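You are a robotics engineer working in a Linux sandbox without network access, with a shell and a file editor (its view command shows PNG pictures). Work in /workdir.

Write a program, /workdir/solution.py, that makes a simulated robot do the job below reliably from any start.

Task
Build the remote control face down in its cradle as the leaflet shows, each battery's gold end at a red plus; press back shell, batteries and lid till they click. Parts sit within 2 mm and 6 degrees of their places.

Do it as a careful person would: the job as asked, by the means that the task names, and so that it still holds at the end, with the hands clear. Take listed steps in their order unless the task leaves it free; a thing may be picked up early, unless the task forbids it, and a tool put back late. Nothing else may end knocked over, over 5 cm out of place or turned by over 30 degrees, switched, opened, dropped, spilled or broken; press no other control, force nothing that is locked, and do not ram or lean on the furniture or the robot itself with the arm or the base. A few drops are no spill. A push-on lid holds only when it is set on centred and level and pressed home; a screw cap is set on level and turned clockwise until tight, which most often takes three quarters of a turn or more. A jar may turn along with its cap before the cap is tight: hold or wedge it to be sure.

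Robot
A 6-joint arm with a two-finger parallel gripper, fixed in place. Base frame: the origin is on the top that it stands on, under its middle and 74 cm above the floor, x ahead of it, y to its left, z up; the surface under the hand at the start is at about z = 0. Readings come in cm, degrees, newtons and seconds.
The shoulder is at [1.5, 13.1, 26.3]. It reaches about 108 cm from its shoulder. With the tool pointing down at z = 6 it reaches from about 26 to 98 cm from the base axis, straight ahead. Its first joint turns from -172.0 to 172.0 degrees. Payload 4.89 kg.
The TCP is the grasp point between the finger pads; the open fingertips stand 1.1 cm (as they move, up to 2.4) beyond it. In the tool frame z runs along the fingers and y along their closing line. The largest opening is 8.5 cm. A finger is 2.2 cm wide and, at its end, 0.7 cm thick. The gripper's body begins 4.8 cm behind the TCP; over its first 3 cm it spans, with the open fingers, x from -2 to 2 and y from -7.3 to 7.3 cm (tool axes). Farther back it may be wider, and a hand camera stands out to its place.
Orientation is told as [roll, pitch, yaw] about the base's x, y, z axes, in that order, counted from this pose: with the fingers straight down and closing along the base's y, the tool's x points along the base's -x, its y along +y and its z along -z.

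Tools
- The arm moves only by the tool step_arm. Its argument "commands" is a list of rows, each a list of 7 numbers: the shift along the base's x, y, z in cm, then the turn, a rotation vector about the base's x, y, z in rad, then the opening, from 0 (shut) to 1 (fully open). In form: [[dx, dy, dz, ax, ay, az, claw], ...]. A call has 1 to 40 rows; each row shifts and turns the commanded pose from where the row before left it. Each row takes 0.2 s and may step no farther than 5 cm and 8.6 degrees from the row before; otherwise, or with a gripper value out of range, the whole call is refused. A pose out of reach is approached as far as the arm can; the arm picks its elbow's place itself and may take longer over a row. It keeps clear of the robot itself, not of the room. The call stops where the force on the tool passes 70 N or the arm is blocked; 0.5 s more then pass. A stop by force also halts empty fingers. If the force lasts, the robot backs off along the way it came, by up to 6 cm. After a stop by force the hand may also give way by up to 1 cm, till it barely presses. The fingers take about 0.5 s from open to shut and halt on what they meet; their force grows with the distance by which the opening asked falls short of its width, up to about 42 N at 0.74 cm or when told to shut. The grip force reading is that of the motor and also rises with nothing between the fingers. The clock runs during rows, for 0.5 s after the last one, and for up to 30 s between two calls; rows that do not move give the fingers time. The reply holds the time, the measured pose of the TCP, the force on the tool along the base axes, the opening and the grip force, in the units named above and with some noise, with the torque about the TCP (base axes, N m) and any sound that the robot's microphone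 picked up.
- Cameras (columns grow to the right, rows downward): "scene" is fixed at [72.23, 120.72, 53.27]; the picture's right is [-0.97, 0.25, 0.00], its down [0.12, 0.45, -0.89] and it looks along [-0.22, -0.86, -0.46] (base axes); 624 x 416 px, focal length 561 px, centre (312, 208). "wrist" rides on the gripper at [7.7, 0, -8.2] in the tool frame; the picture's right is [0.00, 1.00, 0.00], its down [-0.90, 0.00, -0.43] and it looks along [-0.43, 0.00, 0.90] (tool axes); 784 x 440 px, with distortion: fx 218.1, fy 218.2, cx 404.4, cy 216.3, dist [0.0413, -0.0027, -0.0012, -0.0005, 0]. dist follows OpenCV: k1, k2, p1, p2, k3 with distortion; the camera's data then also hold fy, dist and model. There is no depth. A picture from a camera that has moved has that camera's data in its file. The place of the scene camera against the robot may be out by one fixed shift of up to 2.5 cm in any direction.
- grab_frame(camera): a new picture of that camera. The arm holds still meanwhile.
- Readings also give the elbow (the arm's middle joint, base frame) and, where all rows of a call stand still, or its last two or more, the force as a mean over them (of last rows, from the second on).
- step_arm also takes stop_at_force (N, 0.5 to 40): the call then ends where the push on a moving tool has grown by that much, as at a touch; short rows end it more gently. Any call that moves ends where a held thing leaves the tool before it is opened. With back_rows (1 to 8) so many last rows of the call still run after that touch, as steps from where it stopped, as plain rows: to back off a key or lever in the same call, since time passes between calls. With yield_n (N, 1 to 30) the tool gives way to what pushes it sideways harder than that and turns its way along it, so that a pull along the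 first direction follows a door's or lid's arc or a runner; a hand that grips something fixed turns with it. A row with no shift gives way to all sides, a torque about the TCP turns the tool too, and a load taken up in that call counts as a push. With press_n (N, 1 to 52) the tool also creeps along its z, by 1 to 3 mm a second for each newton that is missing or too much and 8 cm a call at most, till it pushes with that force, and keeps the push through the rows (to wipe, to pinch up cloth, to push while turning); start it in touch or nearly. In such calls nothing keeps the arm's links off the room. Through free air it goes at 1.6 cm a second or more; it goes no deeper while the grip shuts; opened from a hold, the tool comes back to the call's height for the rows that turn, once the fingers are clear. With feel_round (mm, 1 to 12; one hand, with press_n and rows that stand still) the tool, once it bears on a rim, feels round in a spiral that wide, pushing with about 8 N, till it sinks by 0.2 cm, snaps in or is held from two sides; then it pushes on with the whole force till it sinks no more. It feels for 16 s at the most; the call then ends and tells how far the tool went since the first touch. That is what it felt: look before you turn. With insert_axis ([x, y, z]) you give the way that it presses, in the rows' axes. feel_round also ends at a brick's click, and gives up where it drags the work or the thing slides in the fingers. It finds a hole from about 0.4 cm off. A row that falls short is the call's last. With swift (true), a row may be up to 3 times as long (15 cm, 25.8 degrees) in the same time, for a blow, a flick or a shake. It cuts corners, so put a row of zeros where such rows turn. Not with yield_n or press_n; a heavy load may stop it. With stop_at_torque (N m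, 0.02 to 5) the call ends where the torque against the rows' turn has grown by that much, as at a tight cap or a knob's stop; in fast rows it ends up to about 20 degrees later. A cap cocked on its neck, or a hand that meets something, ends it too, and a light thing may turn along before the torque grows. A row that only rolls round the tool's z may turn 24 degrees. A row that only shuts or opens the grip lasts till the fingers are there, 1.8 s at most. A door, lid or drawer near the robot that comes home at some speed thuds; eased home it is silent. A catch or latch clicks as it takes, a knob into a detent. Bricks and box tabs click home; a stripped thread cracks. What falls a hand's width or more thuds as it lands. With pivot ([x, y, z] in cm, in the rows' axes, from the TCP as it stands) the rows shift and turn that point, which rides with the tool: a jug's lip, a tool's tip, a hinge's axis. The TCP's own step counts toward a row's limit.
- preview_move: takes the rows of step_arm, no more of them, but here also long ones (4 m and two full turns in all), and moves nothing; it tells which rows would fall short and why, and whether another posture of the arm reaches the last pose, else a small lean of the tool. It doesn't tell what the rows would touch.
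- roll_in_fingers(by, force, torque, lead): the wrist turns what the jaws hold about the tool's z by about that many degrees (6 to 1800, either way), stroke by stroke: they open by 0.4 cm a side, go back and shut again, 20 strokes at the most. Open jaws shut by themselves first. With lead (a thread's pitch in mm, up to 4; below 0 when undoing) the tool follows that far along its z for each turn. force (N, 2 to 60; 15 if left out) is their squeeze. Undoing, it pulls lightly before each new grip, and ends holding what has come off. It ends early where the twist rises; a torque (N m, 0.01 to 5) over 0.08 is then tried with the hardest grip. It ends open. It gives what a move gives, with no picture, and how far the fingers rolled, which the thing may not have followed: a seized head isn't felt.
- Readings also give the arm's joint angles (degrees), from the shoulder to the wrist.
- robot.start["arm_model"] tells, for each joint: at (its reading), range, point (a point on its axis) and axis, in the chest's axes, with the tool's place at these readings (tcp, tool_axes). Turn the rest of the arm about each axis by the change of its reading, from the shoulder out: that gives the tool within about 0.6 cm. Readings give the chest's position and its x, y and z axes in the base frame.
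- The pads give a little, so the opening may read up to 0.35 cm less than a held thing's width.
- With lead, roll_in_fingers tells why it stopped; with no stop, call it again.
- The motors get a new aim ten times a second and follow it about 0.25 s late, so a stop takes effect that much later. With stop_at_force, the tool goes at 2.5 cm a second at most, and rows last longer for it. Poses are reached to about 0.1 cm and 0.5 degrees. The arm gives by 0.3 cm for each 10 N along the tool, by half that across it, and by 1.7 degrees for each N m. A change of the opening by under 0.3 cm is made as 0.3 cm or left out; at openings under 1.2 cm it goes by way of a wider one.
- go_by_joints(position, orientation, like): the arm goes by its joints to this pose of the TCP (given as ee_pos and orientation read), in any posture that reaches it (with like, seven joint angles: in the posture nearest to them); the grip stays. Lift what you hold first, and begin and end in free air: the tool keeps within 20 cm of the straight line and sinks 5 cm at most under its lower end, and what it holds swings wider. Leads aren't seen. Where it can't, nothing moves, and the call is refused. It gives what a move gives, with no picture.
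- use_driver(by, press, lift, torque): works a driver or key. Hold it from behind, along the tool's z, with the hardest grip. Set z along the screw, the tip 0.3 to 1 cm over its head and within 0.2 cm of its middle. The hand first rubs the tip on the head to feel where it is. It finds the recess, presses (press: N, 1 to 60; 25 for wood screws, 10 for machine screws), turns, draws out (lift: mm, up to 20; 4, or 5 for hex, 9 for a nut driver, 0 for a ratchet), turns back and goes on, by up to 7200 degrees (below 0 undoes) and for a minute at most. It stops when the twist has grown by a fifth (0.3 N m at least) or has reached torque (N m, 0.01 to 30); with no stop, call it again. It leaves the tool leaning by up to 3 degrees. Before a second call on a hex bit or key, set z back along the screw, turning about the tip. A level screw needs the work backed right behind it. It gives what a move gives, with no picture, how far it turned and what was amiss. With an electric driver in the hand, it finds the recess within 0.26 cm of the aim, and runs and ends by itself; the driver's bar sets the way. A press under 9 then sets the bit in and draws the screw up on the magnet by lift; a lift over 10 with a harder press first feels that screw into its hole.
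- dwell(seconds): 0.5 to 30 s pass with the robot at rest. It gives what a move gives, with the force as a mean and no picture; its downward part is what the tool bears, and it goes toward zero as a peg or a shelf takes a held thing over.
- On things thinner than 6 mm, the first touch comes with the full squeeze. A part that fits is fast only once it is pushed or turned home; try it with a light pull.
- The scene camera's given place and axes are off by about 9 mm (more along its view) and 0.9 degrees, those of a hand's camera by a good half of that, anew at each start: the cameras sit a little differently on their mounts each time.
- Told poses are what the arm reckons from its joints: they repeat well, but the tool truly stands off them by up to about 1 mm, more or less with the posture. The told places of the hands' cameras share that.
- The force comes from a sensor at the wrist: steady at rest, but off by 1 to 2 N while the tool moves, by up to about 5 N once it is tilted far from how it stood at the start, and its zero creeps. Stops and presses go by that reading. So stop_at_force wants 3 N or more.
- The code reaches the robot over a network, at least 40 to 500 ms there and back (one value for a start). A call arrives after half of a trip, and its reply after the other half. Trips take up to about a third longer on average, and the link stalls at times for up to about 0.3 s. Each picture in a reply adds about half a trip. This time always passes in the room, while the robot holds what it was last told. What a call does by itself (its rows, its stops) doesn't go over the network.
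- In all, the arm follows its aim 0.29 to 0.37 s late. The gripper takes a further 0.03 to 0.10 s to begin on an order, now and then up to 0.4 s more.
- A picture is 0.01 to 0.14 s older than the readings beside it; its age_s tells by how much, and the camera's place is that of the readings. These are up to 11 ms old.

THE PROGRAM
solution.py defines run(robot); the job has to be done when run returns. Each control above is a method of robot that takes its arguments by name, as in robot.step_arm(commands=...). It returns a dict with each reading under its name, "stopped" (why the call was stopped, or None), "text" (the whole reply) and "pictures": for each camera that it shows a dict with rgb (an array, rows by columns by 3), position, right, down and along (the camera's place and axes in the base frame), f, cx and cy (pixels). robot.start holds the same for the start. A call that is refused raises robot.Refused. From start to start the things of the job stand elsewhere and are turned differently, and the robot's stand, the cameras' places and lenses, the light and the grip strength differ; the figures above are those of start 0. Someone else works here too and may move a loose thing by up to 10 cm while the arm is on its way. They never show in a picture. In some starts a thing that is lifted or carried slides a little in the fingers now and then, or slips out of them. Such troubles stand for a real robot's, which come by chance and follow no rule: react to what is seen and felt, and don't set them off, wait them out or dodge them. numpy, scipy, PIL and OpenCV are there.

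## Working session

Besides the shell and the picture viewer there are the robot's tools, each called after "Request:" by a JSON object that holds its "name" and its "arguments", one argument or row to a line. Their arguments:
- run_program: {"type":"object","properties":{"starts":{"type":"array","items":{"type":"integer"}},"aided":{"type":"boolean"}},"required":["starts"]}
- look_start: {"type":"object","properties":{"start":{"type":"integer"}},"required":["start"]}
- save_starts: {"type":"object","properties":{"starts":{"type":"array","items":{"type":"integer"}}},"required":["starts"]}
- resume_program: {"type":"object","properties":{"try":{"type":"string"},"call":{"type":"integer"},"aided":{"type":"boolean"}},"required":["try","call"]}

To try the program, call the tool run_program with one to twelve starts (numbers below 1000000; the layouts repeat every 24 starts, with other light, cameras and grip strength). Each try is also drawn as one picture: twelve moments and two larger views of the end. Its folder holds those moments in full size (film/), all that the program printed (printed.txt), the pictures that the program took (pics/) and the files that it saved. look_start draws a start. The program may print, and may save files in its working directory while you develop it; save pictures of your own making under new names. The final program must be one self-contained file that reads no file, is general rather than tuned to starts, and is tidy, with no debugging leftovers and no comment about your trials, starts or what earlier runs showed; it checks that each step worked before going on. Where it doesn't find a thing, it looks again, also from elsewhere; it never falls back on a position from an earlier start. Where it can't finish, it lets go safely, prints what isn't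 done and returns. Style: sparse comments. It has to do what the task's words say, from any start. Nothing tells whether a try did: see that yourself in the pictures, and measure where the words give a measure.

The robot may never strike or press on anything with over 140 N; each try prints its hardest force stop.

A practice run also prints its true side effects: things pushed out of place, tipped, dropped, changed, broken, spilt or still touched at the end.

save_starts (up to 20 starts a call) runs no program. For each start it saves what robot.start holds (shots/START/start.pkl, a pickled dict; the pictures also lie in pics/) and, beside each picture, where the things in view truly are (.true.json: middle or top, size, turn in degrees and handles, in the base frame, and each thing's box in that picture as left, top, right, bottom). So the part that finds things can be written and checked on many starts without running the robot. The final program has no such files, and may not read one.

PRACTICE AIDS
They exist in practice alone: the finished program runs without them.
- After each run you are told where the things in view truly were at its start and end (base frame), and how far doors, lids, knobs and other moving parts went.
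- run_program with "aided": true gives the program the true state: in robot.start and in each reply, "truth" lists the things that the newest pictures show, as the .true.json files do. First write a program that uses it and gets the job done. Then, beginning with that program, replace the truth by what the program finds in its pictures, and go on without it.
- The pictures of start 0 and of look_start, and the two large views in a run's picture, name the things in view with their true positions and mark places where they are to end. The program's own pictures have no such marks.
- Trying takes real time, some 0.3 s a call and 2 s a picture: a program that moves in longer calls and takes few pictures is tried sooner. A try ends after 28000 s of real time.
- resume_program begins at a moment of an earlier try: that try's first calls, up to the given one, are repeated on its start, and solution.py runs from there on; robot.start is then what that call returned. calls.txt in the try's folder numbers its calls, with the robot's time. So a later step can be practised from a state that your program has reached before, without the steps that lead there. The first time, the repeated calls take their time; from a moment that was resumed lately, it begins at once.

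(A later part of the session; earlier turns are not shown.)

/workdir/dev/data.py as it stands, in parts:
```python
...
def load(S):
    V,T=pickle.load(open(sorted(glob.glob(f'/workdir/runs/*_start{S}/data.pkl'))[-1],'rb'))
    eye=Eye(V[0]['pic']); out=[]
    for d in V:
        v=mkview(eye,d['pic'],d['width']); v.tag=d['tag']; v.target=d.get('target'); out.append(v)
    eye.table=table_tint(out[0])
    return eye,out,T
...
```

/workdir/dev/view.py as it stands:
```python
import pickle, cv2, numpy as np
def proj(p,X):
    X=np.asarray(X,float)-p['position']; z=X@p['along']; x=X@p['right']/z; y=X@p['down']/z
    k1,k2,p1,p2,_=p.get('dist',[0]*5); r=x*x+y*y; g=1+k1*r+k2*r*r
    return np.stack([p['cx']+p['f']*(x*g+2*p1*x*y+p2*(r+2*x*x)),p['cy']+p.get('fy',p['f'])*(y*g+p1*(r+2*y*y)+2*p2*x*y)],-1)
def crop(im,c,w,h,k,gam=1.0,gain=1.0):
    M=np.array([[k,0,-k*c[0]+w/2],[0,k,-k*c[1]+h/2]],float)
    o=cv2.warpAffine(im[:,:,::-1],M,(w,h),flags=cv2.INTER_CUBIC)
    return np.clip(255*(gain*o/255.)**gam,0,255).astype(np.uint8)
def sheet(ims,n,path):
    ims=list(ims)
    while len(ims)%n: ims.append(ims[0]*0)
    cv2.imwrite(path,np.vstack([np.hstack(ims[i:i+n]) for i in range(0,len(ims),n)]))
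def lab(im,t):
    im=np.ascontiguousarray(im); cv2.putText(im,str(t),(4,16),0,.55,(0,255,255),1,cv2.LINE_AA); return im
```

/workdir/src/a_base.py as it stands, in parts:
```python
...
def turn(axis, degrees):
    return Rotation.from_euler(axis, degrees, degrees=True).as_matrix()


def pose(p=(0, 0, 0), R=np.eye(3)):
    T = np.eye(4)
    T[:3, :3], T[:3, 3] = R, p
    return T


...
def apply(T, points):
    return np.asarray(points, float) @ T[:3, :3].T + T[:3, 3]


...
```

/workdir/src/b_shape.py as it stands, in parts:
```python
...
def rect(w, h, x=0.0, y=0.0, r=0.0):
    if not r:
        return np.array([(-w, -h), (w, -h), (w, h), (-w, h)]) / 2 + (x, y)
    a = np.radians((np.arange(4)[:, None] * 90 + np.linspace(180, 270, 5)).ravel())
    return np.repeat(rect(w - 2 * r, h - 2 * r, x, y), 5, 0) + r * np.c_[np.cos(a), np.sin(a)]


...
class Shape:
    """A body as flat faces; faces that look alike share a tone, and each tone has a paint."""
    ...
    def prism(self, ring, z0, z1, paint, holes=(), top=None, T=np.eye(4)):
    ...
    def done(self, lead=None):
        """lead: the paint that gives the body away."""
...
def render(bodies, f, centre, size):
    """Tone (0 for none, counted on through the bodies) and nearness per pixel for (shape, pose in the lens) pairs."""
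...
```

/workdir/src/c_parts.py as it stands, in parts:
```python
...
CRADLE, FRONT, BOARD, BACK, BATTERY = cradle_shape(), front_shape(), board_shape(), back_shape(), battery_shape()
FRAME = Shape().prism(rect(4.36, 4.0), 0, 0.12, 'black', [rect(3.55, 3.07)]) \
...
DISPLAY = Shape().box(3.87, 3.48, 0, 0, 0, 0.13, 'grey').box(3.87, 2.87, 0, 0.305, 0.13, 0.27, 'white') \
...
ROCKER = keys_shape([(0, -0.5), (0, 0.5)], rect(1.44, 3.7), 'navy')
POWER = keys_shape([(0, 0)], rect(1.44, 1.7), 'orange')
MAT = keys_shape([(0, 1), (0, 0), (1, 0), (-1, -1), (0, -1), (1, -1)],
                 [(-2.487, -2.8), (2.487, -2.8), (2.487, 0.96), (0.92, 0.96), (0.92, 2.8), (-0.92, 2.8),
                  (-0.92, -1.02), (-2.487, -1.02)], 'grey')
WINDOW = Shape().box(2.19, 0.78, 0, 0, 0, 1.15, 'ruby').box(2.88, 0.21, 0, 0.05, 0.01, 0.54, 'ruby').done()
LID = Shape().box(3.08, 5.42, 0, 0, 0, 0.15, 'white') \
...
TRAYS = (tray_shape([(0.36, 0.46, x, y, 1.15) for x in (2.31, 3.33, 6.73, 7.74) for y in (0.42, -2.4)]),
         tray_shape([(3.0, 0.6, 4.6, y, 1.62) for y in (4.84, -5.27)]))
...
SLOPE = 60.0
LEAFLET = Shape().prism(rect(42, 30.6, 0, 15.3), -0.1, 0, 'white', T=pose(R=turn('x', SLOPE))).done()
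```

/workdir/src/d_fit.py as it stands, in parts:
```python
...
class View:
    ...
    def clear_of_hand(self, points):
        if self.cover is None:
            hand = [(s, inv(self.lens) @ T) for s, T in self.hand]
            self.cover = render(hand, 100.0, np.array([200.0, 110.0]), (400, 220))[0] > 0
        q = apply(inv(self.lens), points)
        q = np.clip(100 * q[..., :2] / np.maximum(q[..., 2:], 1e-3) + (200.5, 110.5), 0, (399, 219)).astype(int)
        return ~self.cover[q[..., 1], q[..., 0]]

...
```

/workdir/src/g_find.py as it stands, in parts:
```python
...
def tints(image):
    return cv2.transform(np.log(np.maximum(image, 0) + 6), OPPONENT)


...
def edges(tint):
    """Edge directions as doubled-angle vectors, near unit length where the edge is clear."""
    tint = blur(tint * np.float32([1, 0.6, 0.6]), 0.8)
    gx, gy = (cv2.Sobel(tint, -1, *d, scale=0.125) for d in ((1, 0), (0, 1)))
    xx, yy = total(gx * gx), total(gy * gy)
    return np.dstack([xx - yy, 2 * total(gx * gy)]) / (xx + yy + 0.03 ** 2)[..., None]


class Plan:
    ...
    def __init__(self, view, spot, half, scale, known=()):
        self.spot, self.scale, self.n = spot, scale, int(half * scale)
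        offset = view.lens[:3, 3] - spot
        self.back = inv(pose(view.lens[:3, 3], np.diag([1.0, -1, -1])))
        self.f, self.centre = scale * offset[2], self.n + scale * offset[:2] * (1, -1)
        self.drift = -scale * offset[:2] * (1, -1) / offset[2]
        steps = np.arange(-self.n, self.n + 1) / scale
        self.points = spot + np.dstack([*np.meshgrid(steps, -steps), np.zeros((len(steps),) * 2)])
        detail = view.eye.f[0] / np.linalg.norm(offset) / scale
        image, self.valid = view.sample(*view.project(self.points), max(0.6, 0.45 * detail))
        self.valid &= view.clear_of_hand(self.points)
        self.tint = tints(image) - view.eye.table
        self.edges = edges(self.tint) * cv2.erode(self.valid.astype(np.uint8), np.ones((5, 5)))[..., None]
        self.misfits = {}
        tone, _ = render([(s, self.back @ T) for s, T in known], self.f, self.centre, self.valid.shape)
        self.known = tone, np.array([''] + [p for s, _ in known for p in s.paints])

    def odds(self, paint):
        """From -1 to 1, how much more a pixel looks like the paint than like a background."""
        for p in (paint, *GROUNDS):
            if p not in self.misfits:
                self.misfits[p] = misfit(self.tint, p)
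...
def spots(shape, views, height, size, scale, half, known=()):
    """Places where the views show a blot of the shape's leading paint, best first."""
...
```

Request:
{"name": "run_program", "arguments": {
  "starts": [40,41,43,44,45,46,47,24,27],
  "aided": true
}}

```text
start 40: the program ran to its end; ended at 139 s after 99 calls; force stops 0; side effects: none; picture: runs/014_start40/film.png
truly, at the start (base frame, cm): front shell middle [43.2, 14.5, 1.4], turned 135.0 degrees; display frame middle [82.9, 33.6, 1.7], turned -134.0 degrees; display middle [77.3, 38.6, 1.7], turned -129.0 degrees; key mat middle [38.6, 21.2, 0.4], turned 100.0 degrees; temperature rocker middle [93.5, 34.9, 0.4], turned 71.0 degrees; power key middle [71.6, 57.4, 0.4], turned -157.0 degrees; infrared window middle [45.4, -3.4, 0.6], turned -25.0 degrees; circuit board middle [57.5, 13.1, 2.1], turned -140.0 degrees; back shell middle [87.7, 51.2, 0.8], turned -67.0 degrees; black battery middle [48.7, 9.3, 1.3], turned -11.0 degrees; black battery middle [31.1, 25.4, 0.5], turned -160.0 degrees; battery lid middle [51.9, 4.2, 1.7], turned -138.0 degrees; parts board middle [51.7, 11.8, 0.8], turned -138.0 degrees; parts board middle [75.4, 33.4, 0.8], turned -131.0 degrees; remote control leaflet middle [87.9, 6.9, 13.3], turned -136.0 degrees
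truly, at the end (base frame, cm): front shell middle [43.2, 14.5, 1.4], turned 135.0 degrees; display frame middle [82.9, 33.6, 1.7], turned -134.0 degrees; display middle [77.3, 38.6, 1.7], turned -129.0 degrees; key mat middle [38.6, 21.2, 0.4], turned 100.0 degrees; temperature rocker middle [93.5, 34.9, 0.4], turned 71.0 degrees; power key middle [71.6, 57.4, 0.4], turned -157.0 degrees; circuit board middle [57.5, 13.1, 2.1], turned -140.0 degrees; back shell middle [87.7, 51.2, 0.8], turned -67.0 degrees; black battery middle [48.7, 9.3, 1.3], turned -11.0 degrees; black battery middle [31.1, 25.4, 0.5], turned -160.0 degrees; parts board middle [75.4, 33.4, 0.8], turned -131.0 degrees; brass thumb nut middle [101.6, 72.0, 2.2], turned -135.0 degrees; crank middle [96.9, 76.8, 3.8], turned -135.0 degrees; parts block middle [106.2, 71.0, 1.4], turned -135.0 degrees; louvre bracket middle [112.6, 61.1, 2.3], turned -135.0 degrees; swing motor middle [109.4, 67.8, 2.0], turned -135.0 degrees

start 41: the program ran to its end; ended at 164 s after 99 calls; force stops 0; side effects: none; picture: runs/014_start41/film.png
truly, at the start (base frame, cm): front shell middle [80.9, 57.8, 0.6], turned 114.0 degrees; display frame middle [78.9, 38.3, 1.7], turned -134.0 degrees; display middle [73.3, 43.3, 1.7], turned -129.0 degrees; key mat middle [43.0, 36.3, 0.4], turned 17.0 degrees; temperature rocker middle [57.0, 46.0, 0.4], turned 68.0 degrees; power key middle [72.9, 34.3, 1.2], turned 137.0 degrees; infrared window middle [69.4, 21.1, 0.6], turned 98.0 degrees; circuit board middle [51.5, 13.3, 2.1], turned -128.0 degrees; back shell middle [85.8, 47.3, 0.8], turned -119.0 degrees; black battery middle [41.8, 26.5, 0.5], turned 157.0 degrees; black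 battery middle [34.4, 33.1, 0.5], turned -101.0 degrees; battery lid middle [47.7, 3.5, 1.7], turned -126.0 degrees; parts board middle [71.4, 38.1, 0.8], turned -131.0 degrees
truly, at the end (base frame, cm): front shell middle [80.9, 57.8, 0.6], turned 114.0 degrees; display frame middle [78.9, 38.3, 1.7], turned -134.0 degrees; display middle [73.3, 43.3, 1.7], turned -129.0 degrees; key mat middle [43.0, 36.3, 0.4], turned 17.0 degrees; temperature rocker middle [57.0, 46.0, 0.4], turned 68.0 degrees; power key middle [72.9, 34.3, 1.2], turned 137.0 degrees; infrared window middle [69.4, 21.1, 0.6], turned 98.0 degrees; circuit board middle [51.5, 13.3, 2.1], turned -128.0 degrees; back shell middle [90.1, 43.9, 0.8], turned -119.0 degrees; black battery middle [41.8, 26.5, 0.5], turned 157.0 degrees; black battery middle [34.4, 33.1, 0.5], turned -101.0 degrees; battery lid middle [47.7, 3.5, 1.7], turned -126.0 degrees; parts board middle [71.4, 38.1, 0.8], turned -131.0 degrees; parts block middle [102.7, 74.5, 1.4], turned -135.0 degrees

start 43: the program ran to its end; ended at 120 s after 99 calls; force stops 0; side effects: none; picture: runs/014_start43/film.png
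truly, at the start (base frame, cm): front shell middle [73.1, 42.6, 0.6], turned 128.0 degrees; display frame middle [70.6, 25.3, 1.7], turned -136.0 degrees; display middle [65.1, 30.5, 1.7], turned -131.0 degrees; key mat middle [42.9, 34.5, 0.4], turned 141.0 degrees; temperature rocker middle [49.3, 24.4, 0.7], turned -136.0 degrees; power key middle [60.7, 24.6, 1.2], turned 125.0 degrees; infrared window middle [38.4, 20.2, 0.6], turned -101.0 degrees; circuit board middle [46.1, 2.4, 2.1], turned -137.0 degrees; back shell middle [83.2, 27.9, 0.8], turned -139.0 degrees; black battery middle [30.5, -7.4, 0.5], turned -138.0 degrees; black battery middle [27.3, 15.0, 0.5], turned -173.0 degrees; battery lid middle [40.9, -6.7, 1.7], turned -135.0 degrees
truly, at the end (base frame, cm): front shell middle [73.1, 42.6, 0.6], turned 128.0 degrees; display frame middle [70.6, 25.3, 1.7], turned -136.0 degrees; display middle [65.1, 30.5, 1.7], turned -131.0 degrees; key mat middle [42.9, 34.5, 0.4], turned 141.0 degrees; temperature rocker middle [49.3, 24.4, 0.7], turned -136.0 degrees; power key middle [60.7, 24.6, 1.2], turned 125.0 degrees; infrared window middle [38.4, 20.2, 0.6], turned -101.0 degrees; circuit board middle [46.1, 2.4, 2.1], turned -137.0 degrees; back shell middle [83.2, 27.9, 0.8], turned -139.0 degrees; black battery middle [30.5, -7.4, 0.5], turned -138.0 degrees; black battery middle [27.3, 15.0, 0.5], turned -173.0 degrees; battery lid middle [40.9, -6.7, 1.7], turned -135.0 degrees; parts board middle [63.0, 25.3, 0.8], turned -133.0 degrees; brass thumb nut middle [90.9, 61.4, 2.2], turned -135.0 degrees; parts block middle [95.6, 60.4, 1.4], turned -135.0 degrees; louvre bracket middle [102.0, 50.5, 2.3], turned -135.0 degrees

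start 44: the program ran to its end; ended at 140 s after 99 calls; force stops 0; side effects: none; picture: runs/014_start44/film.png
truly, at the start (base frame, cm): front shell middle [85.1, 51.4, 1.8], turned 141.0 degrees; display frame middle [72.4, 36.9, 1.7], turned -137.0 degrees; display middle [67.0, 42.0, 1.7], turned -132.0 degrees; key mat middle [25.4, 20.6, 0.4], turned -146.0 degrees; temperature rocker middle [31.8, 28.5, 0.4], turned -42.0 degrees; power key middle [45.7, 42.9, 0.4], turned -43.0 degrees; infrared window middle [49.5, 7.1, 0.6], turned 86.0 degrees; circuit board middle [46.1, 16.6, 2.1], turned -137.0 degrees; back shell middle [81.9, 45.7, 0.8], turned -144.0 degrees; black battery middle [34.0, 27.4, 0.5], turned 134.0 degrees; black battery middle [29.7, 11.5, 1.1], turned 171.0 degrees; battery lid middle [40.9, 7.4, 1.7], turned -135.0 degrees; parts board middle [40.4, 15.1, 0.8], turned -135.0 degrees; parts board middle [64.9, 36.9, 0.8], turned -134.0 degrees; remote control leaflet middle [65.2, 5.0, 13.3], turned -135.0 degrees
truly, at the end (base frame, cm): front shell middle [85.1, 51.4, 1.8], turned 141.0 degrees; display frame middle [72.4, 36.9, 1.7], turned -137.0 degrees; display middle [67.0, 42.0, 1.7], turned -132.0 degrees; key mat middle [25.4, 20.6, 0.4], turned -146.0 degrees; temperature rocker middle [31.8, 28.5, 0.4], turned -42.0 degrees; power key middle [45.7, 42.9, 0.4], turned -43.0 degrees; infrared window middle [49.5, 7.1, 0.6], turned 86.0 degrees; circuit board middle [46.1, 16.6, 2.1], turned -137.0 degrees; back shell middle [81.9, 45.7, 0.8], turned -144.0 degrees; black battery middle [34.0, 27.4, 0.5], turned 134.0 degrees; battery lid middle [40.9, 7.4, 1.7], turned -135.0 degrees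; louvre bracket middle [102.0, 64.6, 2.3], turned -135.0 degrees; swing motor middle [98.8, 71.3, 2.0], turned -135.0 degrees; brass thumb nut middle [90.9, 75.5, 2.2], turned -135.0 degrees; louvre bracket middle [105.5, 68.2, 2.3], turned -135.0 degrees; parts block middle [95.6, 74.5, 1.4], turned -135.0 degrees

start 45: the program ran to its end; ended at 142 s after 99 calls; force stops 0; side effects: none; picture: runs/014_start45/film.png
truly, at the start (base frame, cm): front shell middle [99.2, -13.5, 1.5], turned 113.0 degrees; display frame middle [78.0, -33.4, 1.7], turned 177.0 degrees; display middle [78.0, -25.9, 1.7], turned -178.0 degrees; key mat middle [67.9, -9.7, 0.4], turned -149.0 degrees; temperature rocker middle [88.7, -43.6, 0.4], turned 139.0 degrees; power key middle [61.3, -39.7, 0.4], turned 20.0 degrees; infrared window middle [25.0, -20.8, 0.6], turned 124.0 degrees; circuit board middle [44.8, -25.3, 2.1], turned 179.0 degrees; back shell middle [89.5, -13.5, 0.8], turned 2.0 degrees; black battery middle [35.3, -17.5, 1.3], turned -120.0 degrees; black battery middle [28.9, -25.7, 1.0], turned 107.0 degrees; battery lid middle [34.7, -28.2, 1.7], turned -179.0 degrees
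truly, at the end (base frame, cm): front shell middle [99.2, -13.5, 1.5], turned 113.0 degrees; display frame middle [78.0, -33.4, 1.7], turned 177.0 degrees; display middle [78.0, -25.9, 1.7], turned -178.0 degrees; key mat middle [67.9, -9.7, 0.4], turned -149.0 degrees; temperature rocker middle [88.7, -43.6, 0.4], turned 139.0 degrees; power key middle [61.3, -39.7, 0.4], turned 20.0 degrees; infrared window middle [25.0, -20.8, 0.6], turned 124.0 degrees; circuit board middle [44.8, -25.3, 2.1], turned 179.0 degrees; back shell middle [89.5, -13.5, 0.8], turned 2.0 degrees; black battery middle [35.3, -17.5, 1.3], turned -120.0 degrees; black battery middle [28.9, -25.7, 1.0], turned 107.0 degrees; battery lid middle [34.7, -28.2, 1.7], turned -179.0 degrees; crank middle [117.8, -14.2, 3.8], turned 180.0 degrees; brass thumb nut middle [117.7, -20.9, 2.2], turned -180.0 degrees; parts board middle [72.8, -27.9, 0.8], turned -180.0 degrees; parts block middle [120.3, -24.9, 1.4], turned -180.0 degrees

start 46: the program ran to its end; ended at 144 s after 99 calls; force stops 0; side effects: none; picture: runs/014_start46/film.png
truly, at the start (base frame, cm): front shell middle [88.6, 45.2, 2.2], turned 41.0 degrees; display frame middle [79.1, 26.6, 1.7], turned -132.0 degrees; display middle [73.2, 31.3, 1.7], turned -127.0 degrees; key mat middle [45.9, 33.5, 0.4], turned -3.0 degrees; temperature rocker middle [61.6, 53.4, 0.4], turned 71.0 degrees; infrared window middle [41.8, -7.1, 1.4], turned -67.0 degrees; circuit board middle [52.7, 2.0, 2.1], turned -137.0 degrees; back shell middle [90.9, 37.9, 0.8], turned -1.0 degrees; black battery middle [44.3, -0.9, 1.5], turned -135.0 degrees; black battery middle [25.9, 13.2, 0.5], turned 61.0 degrees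; battery lid middle [47.6, -7.2, 1.7], turned -135.0 degrees
truly, at the end (base frame, cm): front shell middle [88.6, 45.2, 2.2], turned 41.0 degrees; display frame middle [79.1, 26.6, 1.7], turned -132.0 degrees; display middle [73.2, 31.3, 1.7], turned -127.0 degrees; key mat middle [45.9, 33.5, 0.4], turned -3.0 degrees; temperature rocker middle [61.6, 53.4, 0.4], turned 71.0 degrees; infrared window middle [41.8, -7.1, 1.4], turned -67.0 degrees; circuit board middle [52.7, 2.0, 2.1], turned -137.0 degrees; back shell middle [90.9, 37.9, 0.8], turned -1.0 degrees; black battery middle [44.3, -0.9, 1.5], turned -135.0 degrees; black battery middle [25.9, 13.2, 0.5], turned 61.0 degrees; battery lid middle [47.6, -7.2, 1.7], turned -135.0 degrees; louvre bracket middle [105.5, 54.0, 2.3], turned -135.0 degrees; swing motor middle [102.3, 60.7, 2.0], turned -135.0 degrees; parts block middle [99.1, 63.9, 1.4], turned -135.0 degrees; louvre bracket middle [109.0, 57.5, 2.3], turned -135.0 degrees; parts board middle [71.5, 26.0, 0.8], turned -129.0 degrees

start 47: the program ran to its end; ended at 124 s after 99 calls; force stops 0; side effects: none; picture: runs/014_start47/film.png
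truly, at the start (base frame, cm): front shell middle [44.5, 28.9, 0.6], turned 99.0 degrees; display frame middle [79.0, 33.3, 1.7], turned -147.0 degrees; display middle [74.6, 39.4, 1.7], turned -142.0 degrees; key mat middle [42.6, 20.3, 0.8], turned -160.0 degrees; temperature rocker middle [85.5, 28.4, 0.4], turned -65.0 degrees; power key middle [66.6, 35.0, 1.2], turned -52.0 degrees; infrared window middle [43.6, -8.6, 0.6], turned -55.0 degrees; circuit board middle [53.5, 10.1, 2.1], turned -138.0 degrees; back shell middle [88.2, 47.0, 0.8], turned -3.0 degrees; black battery middle [34.1, 15.5, 0.5], turned -102.0 degrees; black battery middle [44.0, 5.8, 1.3], turned -38.0 degrees; battery lid middle [48.2, 1.0, 1.7], turned -136.0 degrees; parts board middle [47.7, 8.6, 0.8], turned -136.0 degrees; parts board middle [71.5, 34.7, 0.8], turned -144.0 degrees; clogged filter middle [32.8, -5.2, 0.8], turned -45.0 degrees; remote control leaflet middle [82.5, 3.6, 13.3], turned -143.0 degrees
truly, at the end (base frame, cm): front shell middle [44.5, 28.9, 0.6], turned 99.0 degrees; display frame middle [79.0, 33.3, 1.7], turned -147.0 degrees; display middle [74.6, 39.4, 1.7], turned -142.0 degrees; key mat middle [42.6, 20.3, 0.8], turned -160.0 degrees; temperature rocker middle [85.5, 28.4, 0.4], turned -65.0 degrees; power key middle [66.6, 35.0, 1.2], turned -52.0 degrees; infrared window middle [43.6, -8.6, 0.6], turned -55.0 degrees; circuit board middle [53.5, 10.1, 2.1], turned -138.0 degrees; back shell middle [88.2, 47.0, 0.8], turned -3.0 degrees; black battery middle [34.1, 15.5, 0.5], turned -102.0 degrees; black battery middle [44.0, 5.8, 1.3], turned -38.0 degrees; battery lid middle [48.2, 1.0, 1.7], turned -136.0 degrees; louvre bracket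 middle [109.0, 57.6, 2.3], turned -135.0 degrees; brass thumb nut middle [98.0, 68.4, 2.2], turned -135.0 degrees; swing motor middle [105.9, 64.3, 2.0], turned -135.0 degrees; parts block middle [102.7, 67.5, 1.4], turned -135.0 degrees

start 24: the program ran to its end; ended at 119 s after 99 calls; force stops 0; side effects: none; picture: runs/014_start24/film.png
truly, at the start (base frame, cm): front shell middle [54.9, 52.3, 0.6], turned 115.0 degrees; display frame middle [75.5, 41.1, 1.7], turned -138.0 degrees; display middle [70.2, 46.4, 1.7], turned -133.0 degrees; key mat middle [49.6, -0.7, 0.4], turned -86.0 degrees; temperature rocker middle [45.6, 42.7, 0.4], turned -23.0 degrees; power key middle [86.7, 50.7, 0.4], turned 141.0 degrees; infrared window middle [29.1, 20.0, 0.6], turned 19.0 degrees; circuit board middle [50.6, 15.6, 2.1], turned -144.0 degrees; back shell middle [74.5, 57.9, 0.8], turned -119.0 degrees; black battery middle [40.7, 15.6, 1.5], turned 28.0 degrees; black battery middle [34.6, 29.8, 0.5], turned 65.0 degrees; battery lid middle [44.3, 7.2, 1.7], turned -142.0 degrees; parts board middle [44.7, 14.8, 0.8], turned -142.0 degrees; remote control leaflet middle [76.6, 12.1, 13.3], turned -129.0 degrees; clogged filter middle [29.3, 5.4, 0.8], turned -45.0 degrees; black thumb nut middle [19.4, -2.4, 5.0], turned -135.0 degrees
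truly, at the end (base frame, cm): front shell middle [54.9, 52.3, 0.6], turned 115.0 degrees; display frame middle [75.5, 41.1, 1.7], turned -138.0 degrees; display middle [70.2, 46.4, 1.7], turned -133.0 degrees; key mat middle [49.6, -0.7, 0.4], turned -86.0 degrees; temperature rocker middle [45.6, 42.7, 0.4], turned -23.0 degrees; power key middle [86.7, 50.7, 0.4], turned 141.0 degrees; infrared window middle [29.1, 20.0, 0.6], turned 19.0 degrees; circuit board middle [50.6, 15.6, 2.1], turned -144.0 degrees; back shell middle [74.5, 57.9, 0.8], turned -119.0 degrees; black battery middle [40.7, 15.6, 1.5], turned 28.0 degrees; black battery middle [34.6, 29.8, 0.5], turned 65.0 degrees; battery lid middle [44.3, 7.2, 1.7], turned -142.0 degrees; parts board middle [68.0, 41.3, 0.8], turned -135.0 degrees; remote control leaflet middle [76.6, 12.1, 13.3], turned -129.0 degrees

start 27: the program ran to its end; ended at 146 s after 99 calls; force stops 0; side effects: none; picture: runs/014_start27/film.png
truly, at the start (base frame, cm): front shell middle [83.5, 38.6, 2.0], turned -136.0 degrees; display frame middle [79.5, 33.0, 1.7], turned -136.0 degrees; display middle [73.9, 38.1, 1.7], turned -131.0 degrees; key mat middle [51.2, 37.8, 0.4], turned -136.0 degrees; temperature rocker middle [59.3, 46.6, 0.4], turned 153.0 degrees; power key middle [78.7, 21.4, 0.4], turned 42.0 degrees; infrared window middle [44.1, 27.6, 0.6], turned 62.0 degrees; circuit board middle [52.3, 5.9, 2.1], turned -132.0 degrees; back shell middle [89.9, 44.3, 0.8], turned -44.0 degrees; black battery middle [31.0, 17.3, 0.5], turned 98.0 degrees; black battery middle [38.4, 0.9, 1.4], turned -118.0 degrees; battery lid middle [47.9, -3.7, 1.7], turned -130.0 degrees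; parts board middle [46.7, 3.8, 0.8], turned -130.0 degrees; parts board middle [71.9, 32.9, 0.8], turned -133.0 degrees; remote control leaflet middle [80.9, 1.3, 13.3], turned -126.0 degrees
truly, at the end (base frame, cm): front shell middle [83.5, 38.6, 2.0], turned -136.0 degrees; display frame middle [79.5, 33.0, 1.7], turned -136.0 degrees; display middle [73.9, 38.1, 1.7], turned -131.0 degrees; key mat middle [51.2, 37.8, 0.4], turned -136.0 degrees; temperature rocker middle [59.3, 46.6, 0.4], turned 153.0 degrees; power key middle [78.7, 21.4, 0.4], turned 42.0 degrees; infrared window middle [44.1, 27.6, 0.6], turned 62.0 degrees; circuit board middle [52.3, 5.9, 2.1], turned -132.0 degrees; back shell middle [89.9, 44.3, 0.8], turned -44.0 degrees; black battery middle [31.0, 17.3, 0.5], turned 98.0 degrees; black battery middle [38.4, 0.9, 1.4], turned -118.0 degrees; battery lid middle [47.9, -3.7, 1.7], turned -130.0 degrees; louvre bracket middle [109.0, 57.6, 2.3], turned -135.0 degrees; swing motor middle [105.9, 64.3, 2.0], turned -135.0 degrees; brass thumb nut middle [98.0, 68.4, 2.2], turned -135.0 degrees; parts block middle [102.7, 67.5, 1.4], turned -135.0 degrees
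```

```bash
cd /workdir
export OMP_NUM_THREADS=1 OPENBLAS_NUM_THREADS=1; cd dev; python - <<'E'
from data import *
eye,V,T=load(43)
for t in T:
    if t['name'] in('temperature rocker','black battery'): print(t)
print([v.tag for v in V][:20], len(V))
ims=[lab(v.rgb[:,:,::-1].copy(),i) for i,v in enumerate(V[:13]) if i in (2,7,8,9,10,11,12,0)]
sheet(ims,2,'/workdir/tmp/a.png')
E
```

```text
{'name': 'temperature rocker', 'centre': [49.3, 24.4, 0.7], 'size': [1.4, 3.7, 0.8], 'yaw': -136.0, 'tilt': 80, 'foot_top_z': [-0.1, 1.5]}
{'name': 'black battery', 'centre': [30.5, -7.4, 0.5], 'size': [1.0, 4.4, 1.0], 'yaw': -138.0, 'tilt': 159, 'foot_top_z': [-0.1, 1.2]}
{'name': 'black battery', 'centre': [27.3, 15.0, 0.5], 'size': [1.0, 4.4, 1.0], 'yaw': -173.0, 'tilt': 0, 'foot_top_z': [0.0, 1.0]}
['station', 'station', 'station', 'station', 'station', 'station', 'station', 'station', 'station', 'station', 'station', 'station', 'station', 'black battery', 'black battery', 'black battery', 'battery lid', 'battery lid', 'battery lid', 'black battery'] 49
```

View /workdir/tmp/a.png

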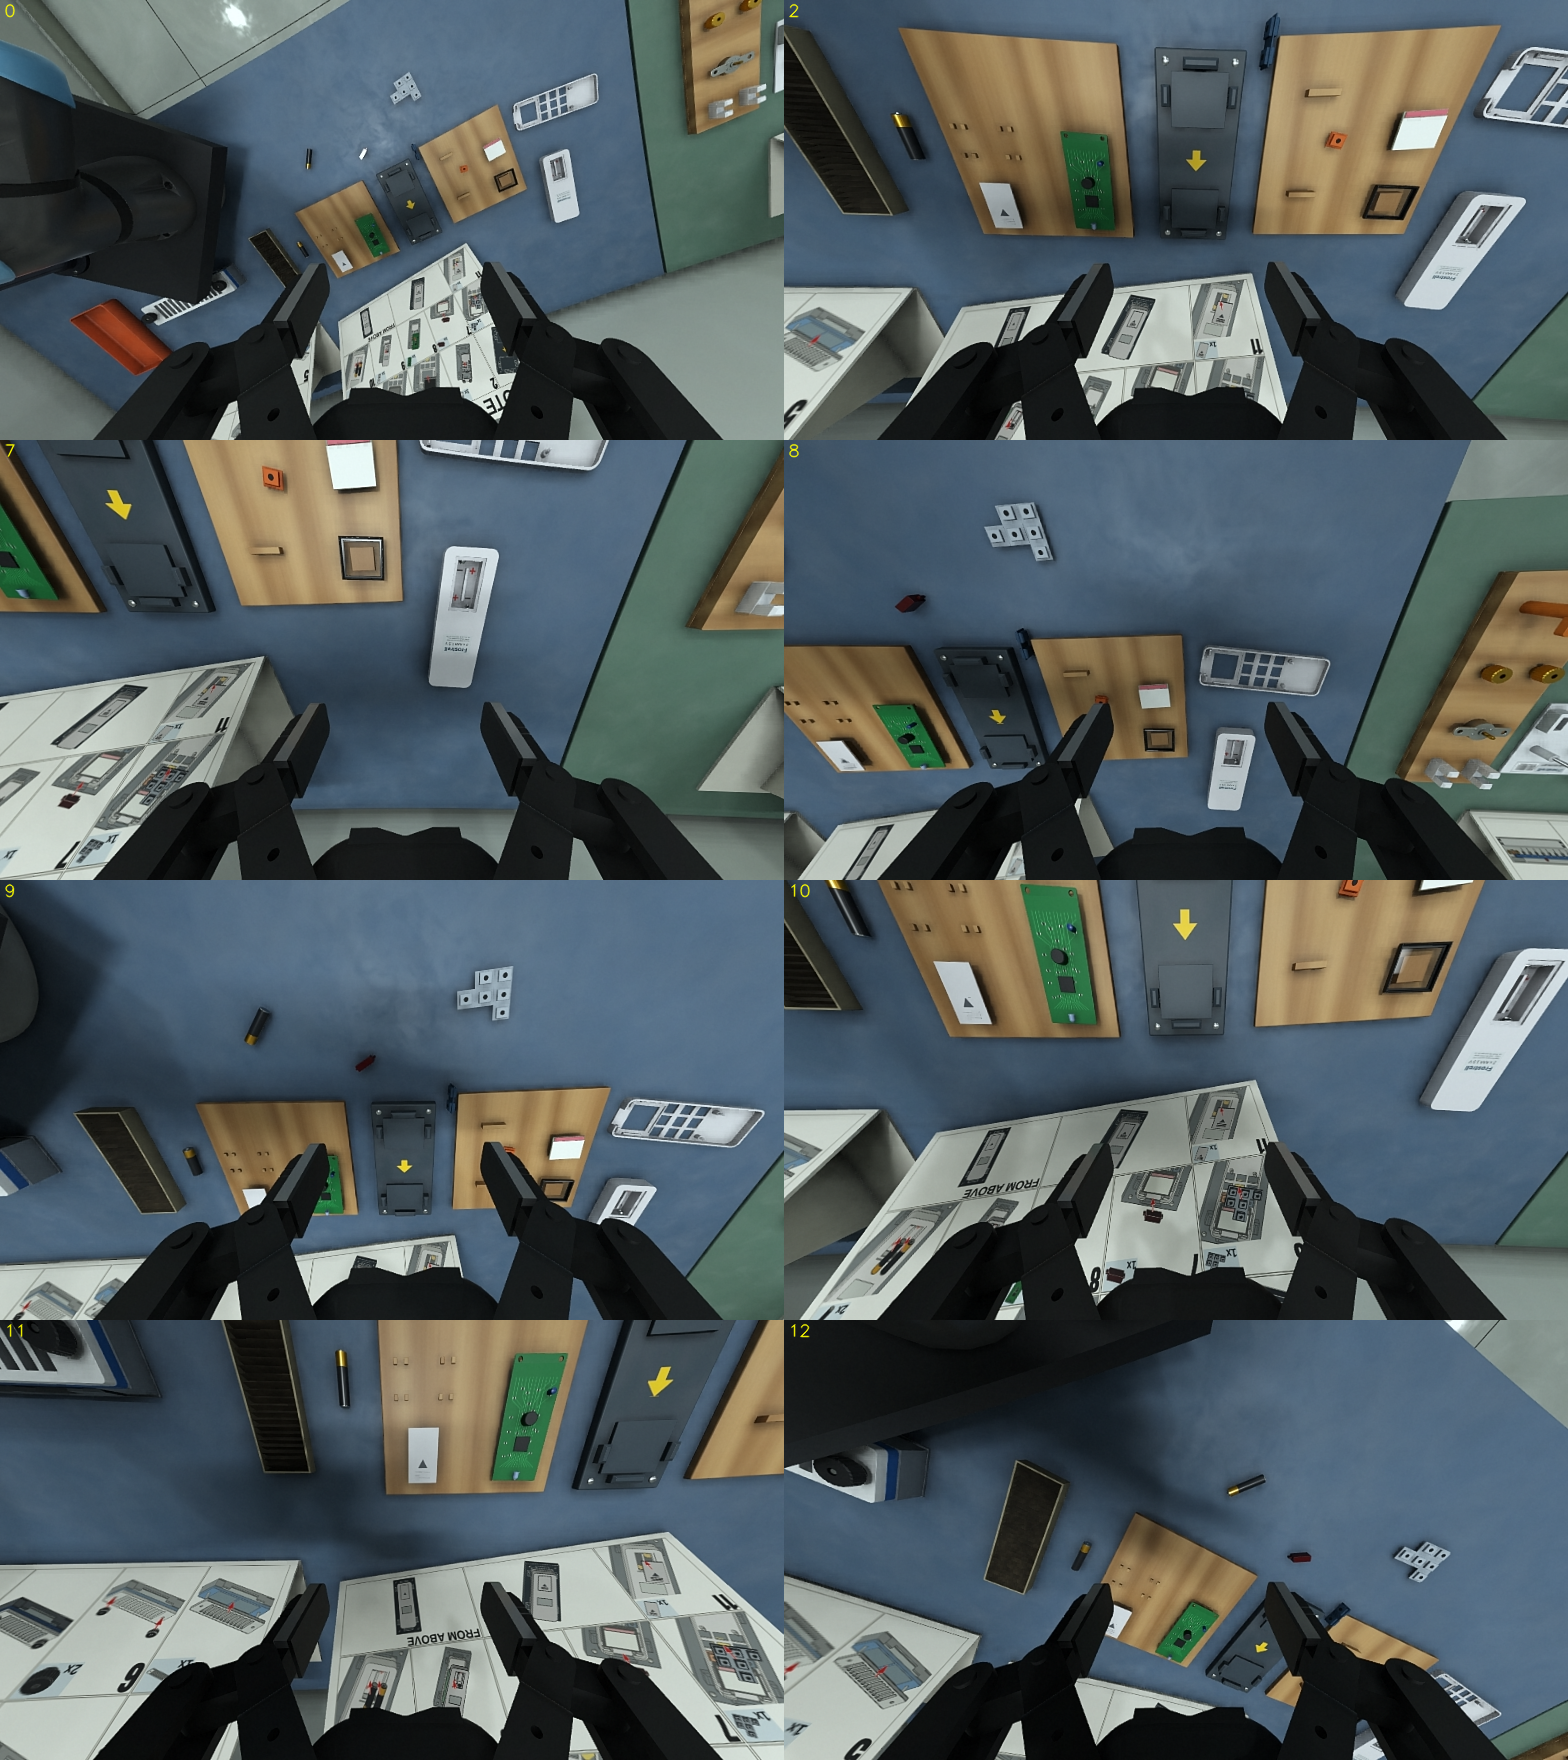

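```bash
cd /workdir && cat >> dev/data.py <<'E'
def loadall(S):
    eye,V,T=load(S)
    st=pickle.load(open(sorted(glob.glob(f'/workdir/runs/*_start{S}/station.pkl'))[-1],'rb'))
    eye.fix=st['fix']; n=sum(v.tag=='station' for v in V)
    st['survey']=[V[n-11]]+V[n-6:n]; st['close']=V[n-10:n-6]; st['over']=V[:n-11]
    st['fixtures']=[(CRADLE,st['cradle']),*zip(TRAYS,st['trays'])]
    return eye,V[n:],T,st
E
python - <<'E'
p='/workdir/src/g_find.py'; s=open(p).read()
s=s.replace("""        self.valid &= view.clear_of_hand(self.points)
        self.tint = tints(image) - view.eye.table
        self.edges = edges(self.tint) * cv2.erode(self.valid.astype(np.uint8), np.ones((5, 5)))[..., None]
        self.misfits = {}
        tone, _ = render([(s, self.back @ T) for s, T in known], self.f, self.centre, self.valid.shape)
        self.known = tone, np.array([''] + [p for s, _ in known for p in s.paints])
""","""        tone, _ = render([(s, self.back @ T) for s, T in known], self.f, self.centre, self.valid.shape)
        self.known = tone, np.array([''] + [p for s, _ in known for p in s.paints])
        self.valid &= view.clear_of_hand(self.points) & (self.known[1] != 'print')[tone]
        self.tint = tints(image) - view.eye.table
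        self.edges = edges(self.tint) * cv2.erode(self.valid.astype(np.uint8), np.ones((5, 5)))[..., None]
        self.misfits = {}
""")
open(p,'w').write(s)
p='/workdir/src/c_parts.py'; s=open(p).read()
s=s.replace("LEAFLET = Shape().prism(rect(42, 30.6, 0, 15.3), -0.1, 0, 'white', T=pose(R=turn('x', SLOPE))).done()",
"""LEAFLET = Shape()
for row in range(6):
    LEAFLET.prism(rect(42, 5.1, 0, 5.1 * row + 2.55), -0.1, 0, 'print', T=pose(R=turn('x', SLOPE)))
LEAFLET.done()""")
open(p,'w').write(s)
E
cat > dev/t_spots.py <<'E'
from data import *
K={'back shell':(BACK,2.5,1.4),'front shell':(FRONT,2.5,1),'circuit board':(BOARD,2,1.7),'battery lid':(LID,1.3,1.7),'display':(DISPLAY,1.3,1.7),'display frame':(FRAME,1.6,1.7),
'key mat':(MAT,1.8,.6),'temperature rocker':(ROCKER,.8,.6),'power key':(POWER,.6,.6),'infrared window':(WINDOW,.6,.7),'black battery':(BATTERY,.45,.8)}
import sys
for S in range(24,48):
    eye,V,T,st=loadall(S); known=st['fixtures']+[(LEAFLET,L) for L in st['leaflets']]; out=[]; t0=time.time()
    for n,(sh,size,h) in K.items():
        if size>1: continue
        sp=spots(sh,st['survey'],h,size,5,30,known)
        sp=[p for p in sp if (np.abs(apply(inv(st['cradle']),p)[:2]-(-3,-8))<(47,32)).all()]
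        for t in T:
            if t['name']==n:
                d=[np.linalg.norm((p-t['centre'])[:2]) for p in sp]
                k=[i for i,x in enumerate(d) if x<(2.6 if 'batt' in n else 1.5)]
                out.append('%s:%s/%d'%(n[:3],k[0] if k else '-',len(sp)))
    print(S,' '.join(out),'%.1f'%(time.time()-t0))
E
export OMP_NUM_THREADS=1 OPENBLAS_NUM_THREADS=1; cd dev; python t_spots.py
```

```text
24 tem:0/3 pow:0/6 inf:0/4 bla:2/7 bla:3/7 0.7
25 tem:0/2 pow:0/5 inf:0/5 bla:1/5 bla:2/5 0.7
26 tem:0/3 pow:0/6 inf:0/6 bla:2/6 bla:1/6 0.6
27 tem:0/3 pow:0/6 inf:0/5 bla:3/7 bla:1/7 0.7
28 tem:0/2 pow:0/6 inf:0/6 bla:2/7 bla:3/7 0.6
29 tem:0/2 pow:0/5 inf:0/5 bla:1/5 bla:3/5 0.7
30 tem:0/2 pow:0/6 inf:0/5 bla:1/6 bla:3/6 bla:1/6 0.6
31 tem:0/2 pow:0/6 inf:0/7 bla:1/10 bla:2/10 bla:-/10 0.8
32 tem:0/2 pow:0/6 inf:0/5 inf:-/5 bla:1/6 bla:3/6 0.7
33 tem:0/2 pow:0/5 inf:0/6 bla:3/7 bla:1/7 0.7
34 tem:0/3 pow:0/5 inf:0/7 bla:1/6 bla:3/6 0.7
35 tem:0/3 pow:1/6 inf:0/6 bla:2/4 bla:3/4 0.7
36 tem:0/2 pow:0/5 inf:0/6 bla:2/5 bla:1/5 0.7
37 tem:0/2 pow:0/6 inf:0/6 bla:3/6 bla:1/6 0.7
38 tem:0/3 pow:0/4 inf:0/5 bla:0/4 bla:1/4 0.7
39 tem:-/3 pow:0/6 inf:0/5 bla:1/5 bla:3/5 0.7
40 tem:0/2 pow:0/6 inf:0/5 bla:1/6 bla:3/6 0.7
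41 tem:0/4 pow:0/6 inf:0/3 bla:3/6 bla:2/6 0.7
42 tem:0/2 pow:0/6 inf:0/6 bla:1/6 bla:3/6 0.7
43 tem:0/4 pow:0/6 inf:0/6 bla:1/8 bla:3/8 0.8
44 tem:0/2 pow:0/6 inf:0/5 bla:3/6 bla:2/6 0.7
45 tem:0/2 pow:0/5 inf:0/7 bla:1/5 bla:3/5 0.7
46 tem:0/3 pow:0/6 inf:0/7 bla:1/6 bla:3/6 0.6
47 tem:0/3 pow:0/5 inf:0/5 bla:3/5 bla:2/5 0.8
```

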